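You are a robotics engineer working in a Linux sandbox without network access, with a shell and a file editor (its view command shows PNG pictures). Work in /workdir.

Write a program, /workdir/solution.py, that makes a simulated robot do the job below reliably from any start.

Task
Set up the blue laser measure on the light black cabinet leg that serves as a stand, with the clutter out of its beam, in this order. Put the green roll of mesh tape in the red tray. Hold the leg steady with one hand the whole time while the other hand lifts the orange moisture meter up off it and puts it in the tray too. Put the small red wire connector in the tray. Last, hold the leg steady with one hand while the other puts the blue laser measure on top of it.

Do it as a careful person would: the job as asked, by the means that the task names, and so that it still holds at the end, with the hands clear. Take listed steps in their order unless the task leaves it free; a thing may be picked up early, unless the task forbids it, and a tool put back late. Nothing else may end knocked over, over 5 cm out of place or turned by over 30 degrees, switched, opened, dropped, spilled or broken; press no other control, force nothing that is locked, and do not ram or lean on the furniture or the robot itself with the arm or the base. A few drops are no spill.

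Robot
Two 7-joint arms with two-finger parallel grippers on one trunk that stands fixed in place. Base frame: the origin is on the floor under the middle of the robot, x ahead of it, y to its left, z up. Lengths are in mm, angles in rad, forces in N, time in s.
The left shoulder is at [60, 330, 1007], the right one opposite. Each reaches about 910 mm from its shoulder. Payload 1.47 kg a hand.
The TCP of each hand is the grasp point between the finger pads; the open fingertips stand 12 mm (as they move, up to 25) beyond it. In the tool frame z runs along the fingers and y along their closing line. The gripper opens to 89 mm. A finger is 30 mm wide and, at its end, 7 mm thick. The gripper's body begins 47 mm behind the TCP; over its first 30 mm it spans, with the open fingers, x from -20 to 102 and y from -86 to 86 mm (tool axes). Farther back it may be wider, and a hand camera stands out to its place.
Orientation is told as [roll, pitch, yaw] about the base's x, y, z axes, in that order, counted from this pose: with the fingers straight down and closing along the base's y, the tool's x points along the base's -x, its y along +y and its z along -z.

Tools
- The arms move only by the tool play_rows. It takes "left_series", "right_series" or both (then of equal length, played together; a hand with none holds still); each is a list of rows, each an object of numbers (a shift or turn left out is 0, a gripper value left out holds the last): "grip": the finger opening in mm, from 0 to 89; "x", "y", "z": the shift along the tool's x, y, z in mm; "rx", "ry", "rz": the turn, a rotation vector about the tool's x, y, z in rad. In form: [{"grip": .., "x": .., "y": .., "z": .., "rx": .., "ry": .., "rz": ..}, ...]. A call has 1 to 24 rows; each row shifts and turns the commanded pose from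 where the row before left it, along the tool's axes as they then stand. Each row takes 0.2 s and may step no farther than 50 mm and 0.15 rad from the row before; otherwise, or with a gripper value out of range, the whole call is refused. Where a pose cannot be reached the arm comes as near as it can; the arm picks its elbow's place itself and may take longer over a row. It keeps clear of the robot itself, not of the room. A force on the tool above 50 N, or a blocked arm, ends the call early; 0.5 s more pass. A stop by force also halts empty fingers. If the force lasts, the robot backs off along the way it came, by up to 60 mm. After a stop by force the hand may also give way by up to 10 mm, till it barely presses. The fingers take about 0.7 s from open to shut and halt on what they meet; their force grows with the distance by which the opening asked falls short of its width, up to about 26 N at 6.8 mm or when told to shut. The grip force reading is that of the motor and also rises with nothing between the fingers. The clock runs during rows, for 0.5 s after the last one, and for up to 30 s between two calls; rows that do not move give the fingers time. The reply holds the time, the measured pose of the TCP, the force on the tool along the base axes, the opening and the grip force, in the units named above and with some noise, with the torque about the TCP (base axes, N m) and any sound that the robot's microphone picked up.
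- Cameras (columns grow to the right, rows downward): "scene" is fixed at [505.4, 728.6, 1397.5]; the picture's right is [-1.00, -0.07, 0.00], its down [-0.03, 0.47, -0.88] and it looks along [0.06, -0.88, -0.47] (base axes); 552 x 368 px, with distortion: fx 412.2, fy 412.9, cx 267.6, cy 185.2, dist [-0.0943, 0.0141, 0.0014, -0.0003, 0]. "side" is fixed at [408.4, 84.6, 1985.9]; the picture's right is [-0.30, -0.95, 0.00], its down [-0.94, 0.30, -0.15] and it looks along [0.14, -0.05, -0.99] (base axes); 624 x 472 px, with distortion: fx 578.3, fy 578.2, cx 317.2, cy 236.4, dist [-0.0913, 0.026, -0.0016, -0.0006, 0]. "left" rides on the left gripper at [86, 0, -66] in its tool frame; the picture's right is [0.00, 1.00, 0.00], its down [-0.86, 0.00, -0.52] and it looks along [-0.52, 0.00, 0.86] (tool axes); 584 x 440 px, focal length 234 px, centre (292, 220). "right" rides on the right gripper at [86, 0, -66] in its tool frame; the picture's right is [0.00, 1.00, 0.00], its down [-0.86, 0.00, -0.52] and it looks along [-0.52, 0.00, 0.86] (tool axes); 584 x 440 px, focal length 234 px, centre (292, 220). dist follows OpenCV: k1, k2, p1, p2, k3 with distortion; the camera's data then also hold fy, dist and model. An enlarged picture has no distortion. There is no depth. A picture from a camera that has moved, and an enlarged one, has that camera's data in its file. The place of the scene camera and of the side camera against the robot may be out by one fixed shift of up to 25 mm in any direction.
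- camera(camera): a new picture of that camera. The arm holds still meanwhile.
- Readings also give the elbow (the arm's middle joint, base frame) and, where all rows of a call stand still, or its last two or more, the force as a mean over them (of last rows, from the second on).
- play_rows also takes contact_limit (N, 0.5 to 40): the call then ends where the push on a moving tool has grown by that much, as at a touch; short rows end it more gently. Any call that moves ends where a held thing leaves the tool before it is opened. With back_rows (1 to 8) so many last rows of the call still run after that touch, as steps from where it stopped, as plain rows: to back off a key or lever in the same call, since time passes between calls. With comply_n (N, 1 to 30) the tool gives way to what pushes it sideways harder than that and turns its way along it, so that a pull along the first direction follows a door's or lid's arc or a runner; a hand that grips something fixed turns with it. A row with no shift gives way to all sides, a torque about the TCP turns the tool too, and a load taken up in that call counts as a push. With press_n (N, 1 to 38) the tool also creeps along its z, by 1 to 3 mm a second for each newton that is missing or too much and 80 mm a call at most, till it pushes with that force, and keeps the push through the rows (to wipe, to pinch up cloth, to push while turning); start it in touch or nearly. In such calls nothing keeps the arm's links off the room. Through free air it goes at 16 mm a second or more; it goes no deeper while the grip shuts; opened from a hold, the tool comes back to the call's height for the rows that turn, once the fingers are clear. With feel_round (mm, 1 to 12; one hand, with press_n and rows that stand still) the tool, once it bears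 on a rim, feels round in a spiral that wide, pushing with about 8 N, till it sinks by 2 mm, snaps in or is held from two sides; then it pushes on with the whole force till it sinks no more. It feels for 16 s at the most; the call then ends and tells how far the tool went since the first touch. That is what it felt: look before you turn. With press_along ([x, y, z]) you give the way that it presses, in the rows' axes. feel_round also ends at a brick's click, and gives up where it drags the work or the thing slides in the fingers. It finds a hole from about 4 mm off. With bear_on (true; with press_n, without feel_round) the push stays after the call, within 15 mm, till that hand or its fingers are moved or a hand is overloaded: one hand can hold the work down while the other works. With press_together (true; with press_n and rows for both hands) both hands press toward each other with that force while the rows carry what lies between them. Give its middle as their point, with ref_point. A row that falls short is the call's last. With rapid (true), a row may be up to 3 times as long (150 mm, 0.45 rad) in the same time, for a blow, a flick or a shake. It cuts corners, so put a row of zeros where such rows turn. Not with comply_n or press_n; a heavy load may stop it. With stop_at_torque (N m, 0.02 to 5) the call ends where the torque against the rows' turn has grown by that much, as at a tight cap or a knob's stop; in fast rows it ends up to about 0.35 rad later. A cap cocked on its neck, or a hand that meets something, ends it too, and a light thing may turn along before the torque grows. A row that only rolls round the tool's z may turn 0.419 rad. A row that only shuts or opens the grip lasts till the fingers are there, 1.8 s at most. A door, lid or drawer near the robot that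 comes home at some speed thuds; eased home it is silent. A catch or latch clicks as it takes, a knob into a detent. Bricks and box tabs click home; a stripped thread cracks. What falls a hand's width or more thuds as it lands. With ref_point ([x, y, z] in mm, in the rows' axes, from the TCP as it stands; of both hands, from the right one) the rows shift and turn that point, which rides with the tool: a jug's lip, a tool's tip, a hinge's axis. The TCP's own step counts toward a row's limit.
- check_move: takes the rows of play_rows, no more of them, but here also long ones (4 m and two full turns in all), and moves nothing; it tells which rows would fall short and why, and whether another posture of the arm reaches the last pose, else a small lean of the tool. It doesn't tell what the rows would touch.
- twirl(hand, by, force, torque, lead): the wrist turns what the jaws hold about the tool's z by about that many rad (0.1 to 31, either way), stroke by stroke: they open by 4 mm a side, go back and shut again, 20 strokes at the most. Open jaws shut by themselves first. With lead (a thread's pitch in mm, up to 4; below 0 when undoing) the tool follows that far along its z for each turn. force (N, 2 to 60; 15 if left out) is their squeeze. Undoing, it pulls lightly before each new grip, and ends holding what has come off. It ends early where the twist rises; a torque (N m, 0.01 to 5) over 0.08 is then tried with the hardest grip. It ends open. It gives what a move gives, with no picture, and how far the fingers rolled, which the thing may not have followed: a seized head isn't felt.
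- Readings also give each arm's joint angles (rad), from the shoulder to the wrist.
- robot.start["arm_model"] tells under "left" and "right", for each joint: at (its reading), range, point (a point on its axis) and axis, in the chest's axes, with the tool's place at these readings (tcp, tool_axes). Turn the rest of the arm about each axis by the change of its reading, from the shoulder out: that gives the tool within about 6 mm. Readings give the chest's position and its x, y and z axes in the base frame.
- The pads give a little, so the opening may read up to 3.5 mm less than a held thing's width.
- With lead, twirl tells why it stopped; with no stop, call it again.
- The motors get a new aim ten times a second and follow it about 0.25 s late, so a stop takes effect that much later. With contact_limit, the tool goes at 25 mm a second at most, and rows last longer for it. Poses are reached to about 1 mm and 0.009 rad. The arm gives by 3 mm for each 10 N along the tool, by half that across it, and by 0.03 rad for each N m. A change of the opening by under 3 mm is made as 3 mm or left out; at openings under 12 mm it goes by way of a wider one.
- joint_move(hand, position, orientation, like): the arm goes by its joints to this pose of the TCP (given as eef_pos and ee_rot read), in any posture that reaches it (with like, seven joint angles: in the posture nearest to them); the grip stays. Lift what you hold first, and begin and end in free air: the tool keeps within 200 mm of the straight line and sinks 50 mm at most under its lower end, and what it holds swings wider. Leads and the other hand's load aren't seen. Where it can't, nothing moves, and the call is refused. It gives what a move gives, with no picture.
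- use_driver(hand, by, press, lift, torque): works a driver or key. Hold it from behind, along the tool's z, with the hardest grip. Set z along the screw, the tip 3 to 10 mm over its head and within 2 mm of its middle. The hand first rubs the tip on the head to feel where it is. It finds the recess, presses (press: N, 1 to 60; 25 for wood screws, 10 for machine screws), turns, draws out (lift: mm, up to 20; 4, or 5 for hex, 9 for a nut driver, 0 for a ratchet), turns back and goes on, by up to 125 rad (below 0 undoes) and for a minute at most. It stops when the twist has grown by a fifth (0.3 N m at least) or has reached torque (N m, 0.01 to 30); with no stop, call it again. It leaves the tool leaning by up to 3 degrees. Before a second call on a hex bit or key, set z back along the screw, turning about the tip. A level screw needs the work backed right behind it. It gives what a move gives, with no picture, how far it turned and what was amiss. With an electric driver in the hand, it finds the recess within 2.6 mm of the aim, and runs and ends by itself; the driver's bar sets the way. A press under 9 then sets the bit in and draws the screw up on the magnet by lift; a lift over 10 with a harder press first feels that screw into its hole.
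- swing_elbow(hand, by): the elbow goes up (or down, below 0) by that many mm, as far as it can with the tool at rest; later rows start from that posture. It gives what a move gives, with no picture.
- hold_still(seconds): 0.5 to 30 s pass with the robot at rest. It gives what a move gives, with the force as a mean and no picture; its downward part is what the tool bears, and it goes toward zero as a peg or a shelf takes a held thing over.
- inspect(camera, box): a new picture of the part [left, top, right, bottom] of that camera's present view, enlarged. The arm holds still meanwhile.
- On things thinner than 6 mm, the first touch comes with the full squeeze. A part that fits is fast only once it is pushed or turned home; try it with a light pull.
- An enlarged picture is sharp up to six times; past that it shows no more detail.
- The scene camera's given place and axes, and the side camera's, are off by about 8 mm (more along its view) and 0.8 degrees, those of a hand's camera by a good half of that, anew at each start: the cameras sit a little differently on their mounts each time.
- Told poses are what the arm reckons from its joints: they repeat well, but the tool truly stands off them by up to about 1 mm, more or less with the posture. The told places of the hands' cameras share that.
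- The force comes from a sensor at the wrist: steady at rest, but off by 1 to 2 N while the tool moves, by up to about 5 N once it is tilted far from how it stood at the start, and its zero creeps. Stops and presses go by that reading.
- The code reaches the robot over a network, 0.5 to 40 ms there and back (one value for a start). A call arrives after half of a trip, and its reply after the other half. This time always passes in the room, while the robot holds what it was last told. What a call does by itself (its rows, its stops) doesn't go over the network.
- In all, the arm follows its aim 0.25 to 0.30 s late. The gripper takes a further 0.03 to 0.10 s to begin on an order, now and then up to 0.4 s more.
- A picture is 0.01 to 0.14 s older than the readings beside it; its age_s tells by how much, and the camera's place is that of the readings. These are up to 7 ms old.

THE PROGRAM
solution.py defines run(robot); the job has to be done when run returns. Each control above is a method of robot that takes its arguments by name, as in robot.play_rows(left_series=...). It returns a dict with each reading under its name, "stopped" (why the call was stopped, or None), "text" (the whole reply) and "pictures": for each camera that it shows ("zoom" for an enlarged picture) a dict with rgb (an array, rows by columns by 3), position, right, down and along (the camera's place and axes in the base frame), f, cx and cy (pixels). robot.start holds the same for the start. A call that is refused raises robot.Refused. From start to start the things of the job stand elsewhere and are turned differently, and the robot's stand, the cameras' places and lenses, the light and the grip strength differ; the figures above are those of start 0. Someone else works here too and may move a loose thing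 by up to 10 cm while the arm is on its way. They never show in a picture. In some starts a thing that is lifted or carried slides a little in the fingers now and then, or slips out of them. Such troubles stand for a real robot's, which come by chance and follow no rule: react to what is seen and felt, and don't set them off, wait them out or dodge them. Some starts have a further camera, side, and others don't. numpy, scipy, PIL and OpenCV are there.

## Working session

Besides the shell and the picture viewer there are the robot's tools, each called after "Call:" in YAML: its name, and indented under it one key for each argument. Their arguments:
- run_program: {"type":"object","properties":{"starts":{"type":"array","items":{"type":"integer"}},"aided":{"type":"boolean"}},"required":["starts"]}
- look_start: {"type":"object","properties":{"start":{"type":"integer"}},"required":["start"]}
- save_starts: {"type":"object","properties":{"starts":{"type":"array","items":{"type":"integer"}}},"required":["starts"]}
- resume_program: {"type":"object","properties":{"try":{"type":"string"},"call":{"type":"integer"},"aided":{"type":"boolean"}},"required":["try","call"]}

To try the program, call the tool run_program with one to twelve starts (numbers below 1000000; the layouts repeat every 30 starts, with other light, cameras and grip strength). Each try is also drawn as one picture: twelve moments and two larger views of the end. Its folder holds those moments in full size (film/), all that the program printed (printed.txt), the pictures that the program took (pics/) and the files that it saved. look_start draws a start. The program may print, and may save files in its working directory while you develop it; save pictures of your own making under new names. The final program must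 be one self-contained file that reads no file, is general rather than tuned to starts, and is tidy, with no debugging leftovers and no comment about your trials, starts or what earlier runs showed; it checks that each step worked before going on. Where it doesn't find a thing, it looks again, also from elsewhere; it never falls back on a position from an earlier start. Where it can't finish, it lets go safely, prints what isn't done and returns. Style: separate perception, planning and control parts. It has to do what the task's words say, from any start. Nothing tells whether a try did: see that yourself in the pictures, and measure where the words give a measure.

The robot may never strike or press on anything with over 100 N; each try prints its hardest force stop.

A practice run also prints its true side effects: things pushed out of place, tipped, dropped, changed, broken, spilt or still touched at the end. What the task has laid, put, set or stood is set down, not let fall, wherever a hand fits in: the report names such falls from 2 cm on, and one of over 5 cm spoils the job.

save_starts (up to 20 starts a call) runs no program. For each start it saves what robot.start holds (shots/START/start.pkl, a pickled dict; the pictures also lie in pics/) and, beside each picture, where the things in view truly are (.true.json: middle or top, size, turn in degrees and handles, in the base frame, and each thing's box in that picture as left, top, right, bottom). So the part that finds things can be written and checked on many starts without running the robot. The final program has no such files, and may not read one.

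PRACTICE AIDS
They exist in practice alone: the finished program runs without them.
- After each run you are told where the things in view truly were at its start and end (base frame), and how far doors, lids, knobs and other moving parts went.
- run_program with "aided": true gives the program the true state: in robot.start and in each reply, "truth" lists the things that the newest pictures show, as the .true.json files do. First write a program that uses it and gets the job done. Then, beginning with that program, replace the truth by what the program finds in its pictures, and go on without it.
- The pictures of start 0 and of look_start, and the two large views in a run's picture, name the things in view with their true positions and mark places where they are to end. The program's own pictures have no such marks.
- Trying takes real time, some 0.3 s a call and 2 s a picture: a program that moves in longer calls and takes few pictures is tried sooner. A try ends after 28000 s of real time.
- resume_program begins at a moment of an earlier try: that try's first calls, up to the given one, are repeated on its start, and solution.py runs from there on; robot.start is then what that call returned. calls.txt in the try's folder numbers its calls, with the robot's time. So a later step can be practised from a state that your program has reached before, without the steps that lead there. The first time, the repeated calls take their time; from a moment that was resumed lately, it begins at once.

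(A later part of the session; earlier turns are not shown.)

```bash
cd /workdir; cat > ov.py <<'E'
import pickle, json, glob, numpy as np
for i in range(40):
    s=pickle.load(open(f'shots/{i}/start.pkl','rb'))
    T={}
    for f in glob.glob(f'shots/{i}/pics/*.true.json'):
        for t in json.load(open(f))['things']:
            if 'centre' in t: T[t['name']]=t
    print(i, 'L',s['left_eef_pos'],s['left_ee_rot'],'R',s['right_eef_pos'],s['right_ee_rot'],'chest',s['chest position'], list(s['pictures']), 'scene',s['pictures']['scene']['position'])
    for k in sorted(T):
        t=T[k]
        print('     ',k,t['centre'],t.get('size'),t.get('yaw'),t.get('tilt'))
E
python3 ov.py
```

```text
0 L [370.4, 125.2, 1240.1] [-0.004, 0.0, -0.002] R [351.7, -604.7, 1204.9] [0.0, 0.0, 0.0] chest [-0.0, -0.1, 1007.2] ['scene', 'right', 'left', 'side'] scene [ 505.4  728.6 1397.5]
      cabinet leg [706.0, 72.0, 940.0] [76.0, 76.0, 100.0] -135.0 0
      laser measure [735.0, 214.0, 905.0] [125.0, 55.0, 30.0] -9.0 0
      mesh tape [691.0, -322.0, 915.0] [150.0, 143.0, 50.0] -83.0 0
      moisture meter [700.0, 67.0, 1004.0] [145.0, 55.0, 28.0] -135.0 0
      moisture meter power switch [741.0, 108.0, 1025.0] None None None
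      punch list tray [529.0, -105.0, 920.0] [260.0, 180.0, 60.0] -45.0 0
      wire connector [601.0, 47.0, 903.0] [20.0, 17.0, 26.0] 110.0 0
1 L [363.1, 145.0, 1241.6] [0.0, -0.002, -0.002] R [369.4, -130.6, 1214.1] [0.0, 0.0, 0.0] chest [0.0, -0.0, 1006.9] ['scene', 'right', 'left', 'side'] scene [  48.  1103.2 1282.5]
      cabinet leg [612.0, 95.0, 940.0] [76.0, 76.0, 100.0] -135.0 0
      laser measure [918.0, 336.0, 905.0] [125.0, 55.0, 30.0] 121.0 0
      mesh tape [634.0, -329.0, 915.0] [150.0, 143.0, 50.0] -119.0 0
      moisture meter [607.0, 90.0, 1004.0] [145.0, 55.0, 28.0] -135.0 0
      moisture meter power switch [648.0, 130.0, 1025.0] None None None
      punch list tray [436.0, -82.0, 920.0] [260.0, 180.0, 60.0] -45.0 0
      wire connector [593.0, 20.0, 903.0] [20.0, 17.0, 26.0] 94.0 0
2 L [353.7, 167.8, 1246.1] [0.001, 0.002, 0.002] R [356.6, -599.2, 1181.3] [0.002, 0.0, 0.002] chest [-0.1, -0.1, 1007.0] ['scene', 'right', 'left', 'side'] scene [ 759.6  716.2 1388.3]
      cabinet leg [627.0, 80.0, 940.0] [76.0, 76.0, 100.0] -135.0 0
      laser measure [695.0, 231.0, 905.0] [125.0, 55.0, 30.0] -87.0 0
      mesh tape [659.0, -287.0, 915.0] [150.0, 143.0, 50.0] 67.0 0
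      moisture meter [622.0, 75.0, 1004.0] [145.0, 55.0, 28.0] -135.0 0
      moisture meter power switch [663.0, 116.0, 1025.0] None None None
      punch list tray [450.0, -97.0, 920.0] [260.0, 180.0, 60.0] -45.0 0
      wire connector [713.0, 37.0, 903.0] [20.0, 17.0, 26.0] -157.0 0
3 L [352.9, 169.3, 1226.2] [0.0, 0.003, 0.0] R [294.6, -507.1, 1260.9] [0.0, 0.0, 0.0] chest [0.0, -0.0, 1006.9] ['scene', 'right', 'left', 'side'] scene [  38.1  722.  1292.6]
      cabinet leg [622.0, 156.0, 940.0] [76.0, 76.0, 100.0] -135.0 0
      laser measure [836.0, 328.0, 905.0] [125.0, 55.0, 30.0] -74.0 0
      mesh tape [682.0, -296.0, 915.0] [150.0, 143.0, 50.0] 103.0 0
      moisture meter [616.0, 151.0, 1004.0] [145.0, 55.0, 28.0] -135.0 0
      moisture meter power switch [657.0, 192.0, 1025.0] None None None
      punch list tray [446.0, -44.0, 920.0] [260.0, 180.0, 60.0] 147.0 0
      wire connector [542.0, 91.0, 903.0] [20.0, 17.0, 26.0] 169.0 0
4 L [308.0, 88.0, 1258.8] [0.0, 0.0, 0.0] R [349.6, -176.0, 1225.7] [0.0, 0.0, 0.0] chest [-0.0, -0.1, 1007.1] ['scene', 'right', 'left', 'side'] scene [1127.1  579.5 1405.5]
      cabinet leg [668.0, -32.0, 940.0] [76.0, 76.0, 100.0] -135.0 0
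      laser measure [931.0, 97.0, 905.0] [125.0, 55.0, 30.0] -131.0 0
      mesh tape [636.0, -308.0, 915.0] [150.0, 143.0, 50.0] 47.0 0
      moisture meter [663.0, -37.0, 1004.0] [145.0, 55.0, 28.0] -135.0 0
      moisture meter power switch [704.0, 4.0, 1025.0] None None None
      punch list tray [420.0, -202.0, 920.0] [260.0, 180.0, 60.0] -40.0 0
      wire connector [782.0, 4.0, 903.0] [20.0, 17.0, 26.0] -91.0 0
5 L [362.2, 149.1, 1256.4] [0.002, 0.0, 0.0] R [343.7, -613.3, 1177.7] [0.0, 0.0, 0.0] chest [-0.1, -0.1, 1007.0] ['scene', 'right', 'left', 'side'] scene [ 883.4  659.  1411.3]
      cabinet leg [699.0, 79.0, 940.0] [76.0, 76.0, 100.0] -135.0 0
      laser measure [723.0, 218.0, 905.0] [125.0, 55.0, 30.0] -3.0 0
      mesh tape [750.0, -293.0, 915.0] [150.0, 143.0, 50.0] 40.0 0
      moisture meter [694.0, 73.0, 1004.0] [145.0, 55.0, 28.0] -135.0 0
      moisture meter power switch [735.0, 114.0, 1025.0] None None None
      punch list tray [454.0, -75.0, 920.0] [260.0, 180.0, 60.0] -43.0 0
      wire connector [637.0, -145.0, 903.0] [20.0, 17.0, 26.0] 50.0 0
6 L [370.7, 125.2, 1236.9] [0.0, 0.0, 0.0] R [366.3, -138.4, 1235.5] [0.0, 0.0, 0.0] chest [-0.2, -0.1, 1007.0] ['scene', 'right', 'left', 'side'] scene [1040.1  689.2 1395.2]
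      cabinet leg [618.0, 89.0, 940.0] [76.0, 76.0, 100.0] -135.0 0
      laser measure [783.0, 282.0, 905.0] [125.0, 55.0, 30.0] -2.0 0
      mesh tape [639.0, -326.0, 915.0] [150.0, 143.0, 50.0] -60.0 0
      moisture meter [613.0, 84.0, 1004.0] [145.0, 55.0, 28.0] -135.0 0
      moisture meter power switch [653.0, 125.0, 1025.0] None None None
      punch list tray [441.0, -88.0, 920.0] [260.0, 180.0, 60.0] -45.0 0
      wire connector [651.0, -54.0, 903.0] [20.0, 17.0, 26.0] 46.0 0
7 L [354.1, 167.9, 1215.8] [0.0, 0.002, 0.0] R [269.3, -536.1, 1262.7] [0.0, 0.0, 0.0] chest [0.1, -0.0, 1006.9] ['scene', 'right', 'left', 'side'] scene [1065.   754.7 1396.1]
      cabinet leg [664.0, 43.0, 940.0] [76.0, 76.0, 100.0] -135.0 0
      laser measure [926.0, 299.0, 905.0] [125.0, 55.0, 30.0] -76.0 0
      mesh tape [700.0, -366.0, 915.0] [150.0, 143.0, 50.0] 177.0 0
      moisture meter [659.0, 38.0, 1004.0] [145.0, 55.0, 28.0] -135.0 0
      moisture meter power switch [699.0, 79.0, 1025.0] None None None
      wire connector [550.0, 6.0, 903.0] [20.0, 17.0, 26.0] -112.0 0
8 L [348.3, 179.3, 1195.3] [0.0, 0.0, 0.002] R [374.5, -114.8, 1232.0] [0.0, 0.0, 0.0] chest [-0.1, -0.1, 1007.1] ['scene', 'right', 'left', 'side'] scene [1106.   693.5 1392.3]
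      cabinet leg [648.0, 130.0, 940.0] [76.0, 76.0, 100.0] -135.0 0
      laser measure [894.0, 198.0, 905.0] [125.0, 55.0, 30.0] -156.0 0
      mesh tape [670.0, -272.0, 915.0] [150.0, 143.0, 50.0] -14.0 0
      moisture meter [643.0, 124.0, 1004.0] [145.0, 55.0, 28.0] -135.0 0
      moisture meter power switch [684.0, 165.0, 1025.0] None None None
      punch list tray [499.0, -38.0, 920.0] [260.0, 180.0, 60.0] -141.0 0
      wire connector [732.0, 53.0, 903.0] [20.0, 17.0, 26.0] 23.0 0
9 L [305.5, 96.1, 1247.5] [0.0, 0.0, 0.0] R [354.3, -601.4, 1187.2] [0.0, 0.0, 0.0] chest [-0.2, -0.0, 1007.0] ['scene', 'right', 'left', 'side'] scene [ 271.6  830.7 1390.2]
      cabinet leg [619.0, 88.0, 940.0] [76.0, 76.0, 100.0] -135.0 0
      laser measure [875.0, 270.0, 905.0] [125.0, 55.0, 30.0] -159.0 0
      mesh tape [666.0, -288.0, 915.0] [150.0, 143.0, 50.0] -48.0 0
      moisture meter [614.0, 83.0, 1004.0] [145.0, 55.0, 28.0] -135.0 0
      moisture meter power switch [655.0, 123.0, 1025.0] None None None
      punch list tray [443.0, -89.0, 920.0] [260.0, 180.0, 60.0] -45.0 0
      wire connector [571.0, -49.0, 903.0] [20.0, 17.0, 26.0] -135.0 0
10 L [359.4, 155.2, 1193.8] [0.002, 0.002, -0.002] R [346.9, -180.2, 1252.1] [-0.002, 0.0, 0.0] chest [-0.3, 0.1, 1006.9] ['scene', 'right', 'left', 'side'] scene [  80.3  641.3 1298.1]
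      cabinet leg [689.0, 89.0, 940.0] [76.0, 76.0, 100.0] -135.0 0
      laser measure [899.0, 226.0, 905.0] [125.0, 55.0, 30.0] -123.0 0
      mesh tape [677.0, -316.0, 915.0] [150.0, 143.0, 50.0] -106.0 0
      moisture meter [684.0, 83.0, 1004.0] [145.0, 55.0, 28.0] -135.0 0
      moisture meter power switch [725.0, 124.0, 1025.0] None None None
      punch list tray [513.0, -88.0, 920.0] [260.0, 180.0, 60.0] -45.0 0
      wire connector [670.0, -39.0, 903.0] [20.0, 17.0, 26.0] 175.0 0
11 L [339.9, 193.9, 1254.7] [0.0, 0.0, 0.002] R [282.4, -522.6, 1240.1] [0.0, -0.002, 0.0] chest [-0.1, 0.0, 1006.9] ['scene', 'right', 'left', 'side'] scene [ 442.9  852.2 1400.2]
      cabinet leg [670.0, 37.0, 940.0] [76.0, 76.0, 100.0] -135.0 0
      laser measure [832.0, 236.0, 905.0] [125.0, 55.0, 30.0] -143.0 0
      mesh tape [626.0, -228.0, 915.0] [150.0, 143.0, 50.0] -28.0 0
      moisture meter [665.0, 32.0, 1004.0] [145.0, 55.0, 28.0] -135.0 0
      moisture meter power switch [706.0, 72.0, 1025.0] None None None
      punch list tray [401.0, -83.0, 920.0] [260.0, 180.0, 60.0] -135.0 0
      wire connector [613.0, 141.0, 903.0] [20.0, 17.0, 26.0] 160.0 0
12 L [334.0, 204.5, 1262.7] [0.0, 0.0, 0.0] R [372.1, -121.2, 1223.4] [0.0, -0.002, 0.002] chest [0.1, 0.1, 1007.0] ['scene', 'right', 'left', 'side'] scene [1276.9  429.8 1270.7]
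      cabinet leg [659.0, 119.0, 940.0] [76.0, 76.0, 100.0] -135.0 0
      laser measure [738.0, 236.0, 905.0] [125.0, 55.0, 30.0] 173.0 0
      mesh tape [663.0, -235.0, 915.0] [150.0, 143.0, 50.0] 117.0 0
      moisture meter [654.0, 113.0, 1004.0] [145.0, 55.0, 28.0] -135.0 0
      moisture meter power switch [695.0, 154.0, 1025.0] None None None
      punch list tray [424.0, -52.0, 920.0] [260.0, 180.0, 60.0] -48.0 0
      wire connector [635.0, 204.0, 903.0] [20.0, 17.0, 26.0] 111.0 0
13 L [373.6, 117.3, 1180.4] [0.0, 0.0, 0.0] R [331.2, -624.9, 1177.1] [0.0, -0.002, 0.0] chest [0.0, 0.2, 1006.9] ['scene', 'right', 'left', 'side'] scene [ 876.8  598.6 1348.6]
      cabinet leg [619.0, 17.0, 940.0] [76.0, 76.0, 100.0] -135.0 0
      laser measure [746.0, 122.0, 905.0] [125.0, 55.0, 30.0] 123.0 0
      mesh tape [643.0, -305.0, 915.0] [150.0, 143.0, 50.0] -38.0 0
      moisture meter [614.0, 12.0, 1004.0] [145.0, 55.0, 28.0] -135.0 0
      moisture meter power switch [655.0, 52.0, 1025.0] None None None
      punch list tray [425.0, -166.0, 920.0] [260.0, 180.0, 60.0] -44.0 0
      wire connector [508.0, 37.0, 903.0] [20.0, 17.0, 26.0] 146.0 0
14 L [364.9, 142.5, 1234.2] [0.0, 0.0, 0.0] R [328.1, -627.5, 1185.2] [0.0, 0.0, 0.0] chest [0.0, -0.1, 1006.7] ['scene', 'right', 'left', 'side'] scene [ 371.7  662.1 1419.5]
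      cabinet leg [663.0, 45.0, 940.0] [76.0, 76.0, 100.0] -135.0 0
      laser measure [692.0, 204.0, 905.0] [125.0, 55.0, 30.0] -48.0 0
      laser measure measure key [681.0, 216.0, 924.0] None None None
      laser measure power switch [659.0, 240.0, 927.0] None None None
      mesh tape [724.0, -411.0, 916.0] [150.0, 143.0, 50.0] 48.0 1
      moisture meter [657.0, 39.0, 1004.0] [145.0, 55.0, 28.0] -135.0 0
      moisture meter power switch [698.0, 80.0, 1025.0] None None None
      wire connector [623.0, -57.0, 903.0] [20.0, 17.0, 26.0] 176.0 0
15 L [361.0, 152.2, 1234.4] [0.001, 0.0, -0.002] R [352.5, -603.8, 1182.5] [0.0, 0.0, 0.0] chest [-0.0, -0.1, 1006.9] ['scene', 'right', 'left', 'side'] scene [ 921.5  660.  1418.5]
      cabinet leg [657.0, 50.0, 940.0] [76.0, 76.0, 100.0] -135.0 0
      laser measure [821.0, 217.0, 905.0] [125.0, 55.0, 30.0] 128.0 0
      mesh tape [695.0, -315.0, 915.0] [150.0, 143.0, 50.0] 177.0 0
      moisture meter [652.0, 45.0, 1004.0] [145.0, 55.0, 28.0] -135.0 0
      moisture meter power switch [692.0, 86.0, 1025.0] None None None
      punch list tray [502.0, -107.0, 920.0] [260.0, 180.0, 60.0] -42.0 0
      wire connector [753.0, 91.0, 903.0] [20.0, 17.0, 26.0] -141.0 0
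16 L [359.1, 156.6, 1227.9] [0.0, 0.0, 0.0] R [369.5, -128.0, 1201.0] [0.002, -0.002, 0.004] chest [0.0, 0.1, 1007.3] ['scene', 'right', 'left', 'side'] scene [ 262.   774.8 1415.2]
      cabinet leg [657.0, 121.0, 940.0] [76.0, 76.0, 100.0] -135.0 0
      laser measure [933.0, 140.0, 905.0] [125.0, 55.0, 30.0] 54.0 0
      mesh tape [600.0, -148.0, 915.0] [150.0, 143.0, 50.0] 141.0 0
      moisture meter [652.0, 116.0, 1004.0] [145.0, 55.0, 28.0] -135.0 0
      moisture meter power switch [692.0, 157.0, 1025.0] None None None
      punch list tray [427.0, -21.0, 920.0] [260.0, 180.0, 60.0] -129.0 0
      wire connector [579.0, 209.0, 903.0] [20.0, 17.0, 26.0] 96.0 0
17 L [369.9, 128.4, 1183.0] [-0.002, -0.002, -0.002] R [319.9, -634.5, 1201.5] [0.001, 0.0, 0.0] chest [0.1, -0.0, 1006.9] ['scene', 'right', 'left', 'side'] scene [ 950.6  531.2 1398.3]
      cabinet leg [609.0, 28.0, 940.0] [76.0, 76.0, 100.0] -135.0 0
      laser measure [803.0, 89.0, 905.0] [125.0, 55.0, 30.0] 157.0 0
      mesh tape [727.0, -397.0, 915.0] [150.0, 143.0, 50.0] 115.0 0
      moisture meter [604.0, 22.0, 1004.0] [145.0, 55.0, 28.0] -135.0 0
      moisture meter power switch [644.0, 63.0, 1025.0] None None None
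      punch list tray [432.0, -149.0, 920.0] [260.0, 180.0, 60.0] -45.0 0
      wire connector [491.0, -18.0, 903.0] [20.0, 17.0, 26.0] 118.0 0
18 L [296.0, 355.9, 1237.1] [0.0, 0.0, 0.0] R [327.2, -329.5, 1229.3] [0.002, 0.0, 0.002] chest [0.1, 0.0, 1007.1] ['scene', 'right', 'left', 'side'] scene [-225.7 1275.4 1514.8]
      cabinet leg [424.0, 500.0, 940.0] [76.0, 76.0, 100.0] -90.0 0
      laser measure [582.0, 699.0, 905.0] [125.0, 55.0, 30.0] 65.0 0
      mesh tape [720.0, 255.0, 915.0] [150.0, 143.0, 50.0] 60.0 0
      moisture meter [424.0, 493.0, 1004.0] [145.0, 55.0, 28.0] -90.0 0
      moisture meter power switch [424.0, 550.0, 1025.0] None None None
      punch list tray [421.0, 250.0, 920.0] [260.0, 180.0, 60.0] 0.0 0
      wire connector [444.0, 369.0, 903.0] [20.0, 17.0, 26.0] 165.0 0
19 L [364.2, 143.9, 1218.9] [0.0, 0.0, 0.0] R [361.0, -151.7, 1259.1] [0.0, 0.0, -0.001] chest [0.0, -0.0, 1007.0] ['scene', 'right', 'left', 'side'] scene [ 623.3  853.4 1451.9]
      cabinet leg [621.0, 86.0, 940.0] [76.0, 76.0, 100.0] -135.0 0
      laser measure [820.0, 376.0, 905.0] [125.0, 55.0, 30.0] 161.0 0
      mesh tape [648.0, -368.0, 915.0] [150.0, 143.0, 50.0] 110.0 0
      moisture meter [616.0, 81.0, 1004.0] [145.0, 55.0, 28.0] -135.0 0
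      moisture meter power switch [656.0, 122.0, 1025.0] None None None
      punch list tray [506.0, -146.0, 920.0] [260.0, 180.0, 60.0] -47.0 0
      wire connector [711.0, 60.0, 903.0] [20.0, 17.0, 26.0] -158.0 0
20 L [382.5, 84.7, 1205.4] [0.0, 0.0, 0.0] R [293.9, -655.2, 1173.3] [0.002, 0.0, 0.002] chest [0.1, 0.1, 1006.9] ['scene', 'right', 'left', 'side'] scene [1052.5  645.5 1447.2]
      cabinet leg [613.0, -47.0, 940.0] [76.0, 76.0, 100.0] -135.0 0
      laser measure [924.0, 193.0, 905.0] [125.0, 55.0, 30.0] 77.0 0
      mesh tape [666.0, -484.0, 915.0] [150.0, 143.0, 50.0] -179.0 0
      moisture meter [608.0, -53.0, 1004.0] [145.0, 55.0, 28.0] -135.0 0
      moisture meter power switch [649.0, -12.0, 1025.0] None None None
      punch list tray [461.0, -236.0, 920.0] [260.0, 180.0, 60.0] 124.0 0
      wire connector [656.0, -167.0, 903.0] [20.0, 17.0, 26.0] -37.0 0
21 L [380.1, 94.4, 1176.2] [0.0, 0.0, 0.0] R [327.3, -214.7, 1212.8] [0.0, 0.0, 0.0] chest [-0.1, 0.1, 1007.2] ['scene', 'right', 'left', 'side'] scene [ 106.6  546.9 1307.4]
      cabinet leg [605.0, 32.0, 940.0] [76.0, 76.0, 100.0] -135.0 0
      laser measure [625.0, 140.0, 905.0] [125.0, 55.0, 30.0] 137.0 0
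      laser measure measure key [637.0, 129.0, 924.0] None None None
      laser measure power switch [661.0, 107.0, 927.0] None None None
      mesh tape [621.0, -366.0, 915.0] [150.0, 143.0, 50.0] 113.0 0
      moisture meter [599.0, 27.0, 1004.0] [145.0, 55.0, 28.0] -135.0 0
      moisture meter power switch [640.0, 67.0, 1025.0] None None None
      punch list tray [428.0, -145.0, 920.0] [260.0, 180.0, 60.0] -45.0 0
      wire connector [544.0, -59.0, 903.0] [20.0, 17.0, 26.0] 47.0 0
22 L [338.5, 196.8, 1216.2] [0.001, 0.0, 0.0] R [366.8, -137.5, 1251.3] [-0.002, -0.003, 0.005] chest [-0.1, 0.1, 1007.1] ['scene', 'right', 'left', 'side'] scene [1101.2  737.  1277. ]
      cabinet leg [740.0, 108.0, 940.0] [76.0, 76.0, 100.0] -135.0 0
      laser measure [794.0, 323.0, 905.0] [125.0, 55.0, 30.0] -48.0 0
      mesh tape [741.0, -259.0, 915.0] [150.0, 143.0, 50.0] -58.0 0
      moisture meter [735.0, 103.0, 1004.0] [145.0, 55.0, 28.0] -135.0 0
      punch list tray [525.0, -2.0, 920.0] [260.0, 180.0, 60.0] 36.0 0
      wire connector [852.0, 161.0, 903.0] [20.0, 17.0, 26.0] -164.0 0
23 L [344.6, 186.3, 1222.1] [0.0, 0.002, 0.0] R [389.8, -557.3, 1146.2] [0.0, 0.0, 0.0] chest [0.1, -0.1, 1006.9] ['scene', 'right', 'left', 'side'] scene [ -53.3  969.3 1605.1]
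      cabinet leg [728.0, 192.0, 940.0] [76.0, 76.0, 100.0] -135.0 0
      laser measure [795.0, 346.0, 905.0] [125.0, 55.0, 30.0] 139.0 0
      mesh tape [740.0, -213.0, 915.0] [150.0, 143.0, 50.0] -103.0 0
      moisture meter [722.0, 186.0, 1004.0] [145.0, 55.0, 28.0] -135.0 0
      punch list tray [551.0, 15.0, 920.0] [260.0, 180.0, 60.0] -45.0 0
      wire connector [658.0, 91.0, 903.0] [20.0, 17.0, 26.0] 9.0 0
24 L [305.2, 97.5, 1253.9] [0.0, 0.0, 0.0] R [247.9, -555.9, 1244.1] [0.0, 0.0, 0.001] chest [-0.3, -0.1, 1007.2] ['scene', 'right', 'left', 'side'] scene [1364.   292.1 1230.8]
      cabinet leg [675.0, -39.0, 940.0] [76.0, 76.0, 100.0] -135.0 0
      laser measure [904.0, 92.0, 905.0] [125.0, 55.0, 30.0] 52.0 0
      mesh tape [722.0, -398.0, 915.0] [150.0, 143.0, 50.0] 161.0 0
      moisture meter [670.0, -44.0, 1004.0] [145.0, 55.0, 28.0] -135.0 0
      punch list tray [438.0, -154.0, 920.0] [260.0, 180.0, 60.0] 144.0 0
      wire connector [742.0, 3.0, 903.0] [20.0, 17.0, 26.0] -53.0 0
25 L [347.8, 180.7, 1217.1] [0.0, 0.0, 0.0] R [463.4, -652.2, 1146.1] [0.0, 0.0, 0.0] chest [-0.1, -0.1, 1007.0] ['scene', 'right', 'left', 'side'] scene [ 813.6  799.7 1272.1]
      cabinet leg [756.0, 100.0, 940.0] [76.0, 76.0, 100.0] -90.0 0
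      laser measure [888.0, 290.0, 905.0] [125.0, 55.0, 30.0] -101.0 0
      mesh tape [952.0, -179.0, 915.0] [150.0, 143.0, 50.0] 104.0 0
      moisture meter [756.0, 93.0, 1004.0] [145.0, 55.0, 28.0] -90.0 0
      wire connector [624.0, 205.0, 903.0] [20.0, 17.0, 26.0] 45.0 0
26 L [369.6, 130.1, 1249.0] [0.0, 0.0, -0.002] R [352.1, -171.4, 1263.6] [0.0, -0.002, 0.002] chest [-0.0, -0.1, 1007.1] ['scene', 'right', 'left', 'side'] scene [ 996.3  745.  1351.7]
      cabinet leg [741.0, 37.0, 940.0] [76.0, 76.0, 100.0] -135.0 0
      laser measure [921.0, 194.0, 905.0] [125.0, 55.0, 30.0] -31.0 0
      mesh tape [720.0, -263.0, 915.0] [150.0, 143.0, 50.0] -40.0 0
      moisture meter [736.0, 32.0, 1004.0] [145.0, 55.0, 28.0] -135.0 0
      punch list tray [508.0, -74.0, 920.0] [260.0, 180.0, 60.0] 140.0 0
      wire connector [814.0, 97.0, 903.0] [20.0, 17.0, 26.0] 75.0 0
27 L [360.2, 153.4, 1233.4] [0.0, 0.0, 0.0] R [357.4, -598.3, 1210.8] [0.0, 0.0, 0.0] chest [0.1, 0.1, 1007.1] ['scene', 'right', 'left', 'side'] scene [ 731.  1185.1 1597.3]
      cabinet leg [677.0, 30.0, 940.0] [76.0, 76.0, 100.0] -135.0 0
      laser measure [817.0, 375.0, 905.0] [125.0, 55.0, 30.0] -115.0 0
      mesh tape [704.0, -370.0, 915.0] [150.0, 143.0, 50.0] -160.0 0
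      moisture meter [672.0, 25.0, 1004.0] [145.0, 55.0, 28.0] -135.0 0
      moisture meter power switch [713.0, 65.0, 1025.0] None None None
      punch list tray [458.0, -130.0, 920.0] [260.0, 180.0, 60.0] 50.0 0
      wire connector [636.0, 127.0, 903.0] [20.0, 17.0, 26.0] -155.0 0
28 L [268.2, 285.9, 1250.8] [0.0, 0.0, 0.002] R [344.0, -402.6, 1194.2] [-0.002, -0.002, 0.002] chest [0.0, 0.1, 1006.9] ['scene', 'right', 'left', 'side'] scene [ 464.6 1139.2 1356.2]
      cabinet leg [372.0, 450.0, 940.0] [76.0, 76.0, 100.0] -90.0 0
      laser measure [501.0, 691.0, 905.0] [125.0, 55.0, 30.0] 163.0 0
      mesh tape [597.0, 155.0, 915.0] [150.0, 143.0, 50.0] 177.0 0
      moisture meter [372.0, 442.0, 1004.0] [145.0, 55.0, 28.0] -90.0 0
      moisture meter power switch [372.0, 500.0, 1025.0] None None None
      punch list tray [372.0, 200.0, 920.0] [260.0, 180.0, 60.0] 0.0 0
      wire connector [415.0, 328.0, 903.0] [20.0, 17.0, 26.0] -48.0 0
29 L [340.1, 194.1, 1181.8] [0.0, 0.0, 0.0] R [374.7, -113.8, 1234.4] [0.0, 0.0, 0.0] chest [-0.2, 0.1, 1007.0] ['scene', 'right', 'left', 'side'] scene [1204.   550.5 1378.6]
      cabinet leg [624.0, 153.0, 940.0] [76.0, 76.0, 100.0] -135.0 0
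      laser measure [771.0, 248.0, 905.0] [125.0, 55.0, 30.0] -65.0 0
      mesh tape [690.0, -284.0, 915.0] [150.0, 143.0, 50.0] 79.0 0
      moisture meter [619.0, 148.0, 1004.0] [145.0, 55.0, 28.0] -135.0 0
      moisture meter power switch [660.0, 189.0, 1025.0] None None None
      punch list tray [451.0, 16.0, 920.0] [260.0, 180.0, 60.0] 47.0 0
      wire connector [694.0, 210.0, 903.0] [20.0, 17.0, 26.0] 88.0 0
30 L [352.3, 170.5, 1262.8] [0.0, 0.0, 0.0] R [353.6, -168.3, 1256.1] [0.002, 0.0, 0.0] chest [0.0, 0.1, 1007.0] ['scene', 'right', 'left', 'side'] scene [ 190.6  682.8 1263.7]
      cabinet leg [706.0, 72.0, 940.0] [76.0, 76.0, 100.0] -135.0 0
      laser measure [735.0, 214.0, 905.0] [125.0, 55.0, 30.0] -9.0 0
      mesh tape [691.0, -322.0, 915.0] [150.0, 143.0, 50.0] -83.0 0
      moisture meter [700.0, 67.0, 1004.0] [145.0, 55.0, 28.0] -135.0 0
      punch list tray [529.0, -105.0, 920.0] [260.0, 180.0, 60.0] -45.0 0
      wire connector [601.0, 47.0, 903.0] [20.0, 17.0, 26.0] 110.0 0
31 L [353.4, 168.5, 1220.6] [0.0, 0.002, 0.0] R [362.6, -592.3, 1180.0] [0.0, 0.0, 0.0] chest [0.1, 0.0, 1006.9] ['scene', 'right', 'left', 'side'] scene [ 617.7  897.8 1448.5]
      cabinet leg [612.0, 95.0, 940.0] [76.0, 76.0, 100.0] -135.0 0
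      laser measure [918.0, 336.0, 905.0] [125.0, 55.0, 30.0] 121.0 0
      mesh tape [634.0, -329.0, 915.0] [150.0, 143.0, 50.0] -119.0 0
      moisture meter [607.0, 90.0, 1004.0] [145.0, 55.0, 28.0] -135.0 0
      moisture meter power switch [648.0, 130.0, 1025.0] None None None
      punch list tray [436.0, -82.0, 920.0] [260.0, 180.0, 60.0] -45.0 0
      wire connector [593.0, 20.0, 903.0] [20.0, 17.0, 26.0] 94.0 0
32 L [369.1, 130.7, 1212.7] [0.0, 0.0, 0.0] R [358.1, -159.6, 1237.0] [-0.004, 0.0, 0.0] chest [-0.0, 0.1, 1007.0] ['scene', 'right', 'left', 'side'] scene [1101.6  539.  1415.5]
      cabinet leg [627.0, 80.0, 940.0] [76.0, 76.0, 100.0] -135.0 0
      laser measure [695.0, 231.0, 905.0] [125.0, 55.0, 30.0] -87.0 0
      mesh tape [659.0, -287.0, 915.0] [150.0, 143.0, 50.0] 67.0 0
      moisture meter [622.0, 75.0, 1004.0] [145.0, 55.0, 28.0] -135.0 0
      moisture meter power switch [663.0, 116.0, 1025.0] None None None
      punch list tray [450.0, -97.0, 920.0] [260.0, 180.0, 60.0] -45.0 0
      wire connector [713.0, 37.0, 903.0] [20.0, 17.0, 26.0] -157.0 0
33 L [339.1, 195.9, 1206.1] [0.0, 0.0, 0.0] R [296.2, -122.0, 1270.8] [0.0, 0.0, 0.0] chest [0.1, -0.0, 1007.1] ['scene', 'right', 'left', 'side'] scene [ 249.8  758.6 1411.9]
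      cabinet leg [622.0, 156.0, 940.0] [76.0, 76.0, 100.0] -135.0 0
      laser measure [837.0, 327.0, 905.0] [125.0, 55.0, 30.0] -74.0 0
      mesh tape [682.0, -296.0, 915.0] [150.0, 143.0, 50.0] 103.0 0
      moisture meter [616.0, 151.0, 1004.0] [145.0, 55.0, 28.0] -135.0 0
      moisture meter power switch [657.0, 192.0, 1025.0] None None None
      punch list tray [446.0, -45.0, 920.0] [260.0, 180.0, 60.0] 146.0 0
      wire connector [542.0, 91.0, 903.0] [20.0, 17.0, 26.0] 169.0 0
34 L [378.0, 102.7, 1193.8] [0.0, 0.0, 0.0] R [335.4, -202.0, 1255.4] [0.0, 0.002, 0.0] chest [0.0, -0.1, 1007.1] ['scene', 'right', 'left', 'side'] scene [ 456.5 1063.9 1589.1]
      cabinet leg [668.0, -32.0, 940.0] [76.0, 76.0, 100.0] -135.0 0
      laser measure [931.0, 97.0, 905.0] [125.0, 55.0, 30.0] -131.0 0
      mesh tape [636.0, -308.0, 915.0] [150.0, 143.0, 50.0] 47.0 0
      moisture meter [663.0, -37.0, 1004.0] [145.0, 55.0, 28.0] -135.0 0
      moisture meter power switch [704.0, 4.0, 1025.0] None None None
      punch list tray [420.0, -202.0, 920.0] [260.0, 180.0, 60.0] -40.0 0
      wire connector [782.0, 4.0, 903.0] [20.0, 17.0, 26.0] -91.0 0
35 L [370.8, 127.5, 1215.6] [0.0, 0.0, 0.002] R [343.3, -612.6, 1175.7] [-0.002, 0.0, 0.0] chest [0.0, -0.2, 1007.0] ['scene', 'right', 'left', 'side'] scene [ 443.3  701.4 1466.7]
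      cabinet leg [699.0, 79.0, 940.0] [76.0, 76.0, 100.0] -135.0 0
      laser measure [723.0, 218.0, 905.0] [125.0, 55.0, 30.0] -3.0 0
      laser measure power switch [674.0, 220.0, 927.0] None None None
      mesh tape [750.0, -293.0, 915.0] [150.0, 143.0, 50.0] 40.0 0
      moisture meter [694.0, 73.0, 1004.0] [145.0, 55.0, 28.0] -135.0 0
      moisture meter power switch [735.0, 114.0, 1025.0] None None None
      punch list tray [454.0, -75.0, 920.0] [260.0, 180.0, 60.0] -43.0 0
      wire connector [637.0, -145.0, 903.0] [20.0, 17.0, 26.0] 50.0 0
36 L [353.6, 168.4, 1189.3] [-0.002, 0.002, 0.009] R [344.4, -186.7, 1202.3] [0.0, 0.0, 0.0] chest [0.0, -0.1, 1007.0] ['scene', 'right', 'left', 'side'] scene [1140.4  654.  1324.1]
      cabinet leg [618.0, 89.0, 940.0] [76.0, 76.0, 100.0] -135.0 0
      laser measure [783.0, 282.0, 905.0] [125.0, 55.0, 30.0] -2.0 0
      mesh tape [639.0, -326.0, 915.0] [150.0, 143.0, 50.0] -60.0 0
      moisture meter [613.0, 84.0, 1004.0] [145.0, 55.0, 28.0] -135.0 0
      moisture meter power switch [653.0, 125.0, 1025.0] None None None
      punch list tray [441.0, -88.0, 920.0] [260.0, 180.0, 60.0] -45.0 0
      wire connector [651.0, -54.0, 903.0] [20.0, 17.0, 26.0] 46.0 0
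37 L [370.3, 127.5, 1225.2] [0.0, 0.0, 0.0] R [340.4, -193.4, 1230.7] [0.0, 0.0, 0.0] chest [-0.2, 0.2, 1007.1] ['scene', 'right', 'left', 'side'] scene [ 953.7  854.3 1332.3]
      cabinet leg [664.0, 43.0, 940.0] [76.0, 76.0, 100.0] -135.0 0
      laser measure [926.0, 299.0, 905.0] [125.0, 55.0, 30.0] -76.0 0
      mesh tape [700.0, -366.0, 915.0] [150.0, 143.0, 50.0] 177.0 0
      moisture meter [659.0, 38.0, 1004.0] [145.0, 55.0, 28.0] -135.0 0
      moisture meter power switch [699.0, 79.0, 1025.0] None None None
      punch list tray [487.0, -134.0, 920.0] [260.0, 180.0, 60.0] -45.0 0
      wire connector [550.0, 6.0, 903.0] [20.0, 17.0, 26.0] -112.0 0
38 L [298.7, 117.0, 1275.0] [0.0, 0.001, 0.002] R [362.9, -146.2, 1221.1] [0.002, -0.002, 0.002] chest [-0.1, -0.0, 1007.0] ['scene', 'right', 'left', 'side'] scene [ 785.   828.9 1361.2]
      cabinet leg [648.0, 130.0, 940.0] [76.0, 76.0, 100.0] -135.0 0
      laser measure [894.0, 198.0, 905.0] [125.0, 55.0, 30.0] -156.0 0
      mesh tape [670.0, -272.0, 915.0] [150.0, 143.0, 50.0] -14.0 0
      moisture meter [643.0, 124.0, 1004.0] [145.0, 55.0, 28.0] -135.0 0
      punch list tray [499.0, -38.0, 920.0] [260.0, 180.0, 60.0] -141.0 0
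      wire connector [732.0, 53.0, 903.0] [20.0, 17.0, 26.0] 23.0 0
39 L [371.3, 124.3, 1170.1] [0.0, 0.0, 0.0] R [354.6, -601.5, 1171.4] [0.0, 0.0, 0.0] chest [0.1, -0.1, 1007.0] ['scene', 'right', 'left', 'side'] scene [ 114.   780.8 1230.3]
      cabinet leg [619.0, 88.0, 940.0] [76.0, 76.0, 100.0] -135.0 0
      laser measure [875.0, 270.0, 905.0] [125.0, 55.0, 30.0] -159.0 0
      mesh tape [666.0, -288.0, 915.0] [150.0, 143.0, 50.0] -48.0 0
      moisture meter [614.0, 83.0, 1004.0] [145.0, 55.0, 28.0] -135.0 0
      moisture meter power switch [655.0, 123.0, 1025.0] None None None
      punch list tray [443.0, -89.0, 920.0] [260.0, 180.0, 60.0] -45.0 0
      wire connector [571.0, -49.0, 903.0] [20.0, 17.0, 26.0] -135.0 0
```

```bash
cd /workdir; mkdir -p v; cat > mont.py <<'E'
import pickle, sys, numpy as np, cv2
cam=sys.argv[1]; ids=[int(a) for a in sys.argv[3:]]
ims=[]
for i in ids:
    s=pickle.load(open(f'shots/{i}/start.pkl','rb'))
    im=s['pictures'][cam]['rgb'][:,:,::-1].copy()
    im=cv2.resize(im,(552,400))
    cv2.putText(im,str(i),(5,25),0,0.9,(0,255,255),2)
    ims.append(im)
while len(ims)%3: ims.append(np.zeros_like(ims[0]))
cv2.imwrite(sys.argv[2],np.vstack([np.hstack(ims[k:k+3]) for k in range(0,len(ims),3)]))
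E
python3 mont.py scene v/a.png 1 2 3 4 5 6 7 8 9;python3 mont.py side v/b.png 1 2 3 4 5 6 7 8 9; python3 mont.py left v/c.png 1 2 3 4 5 6 7 8 9
```

```text
(no output)
```

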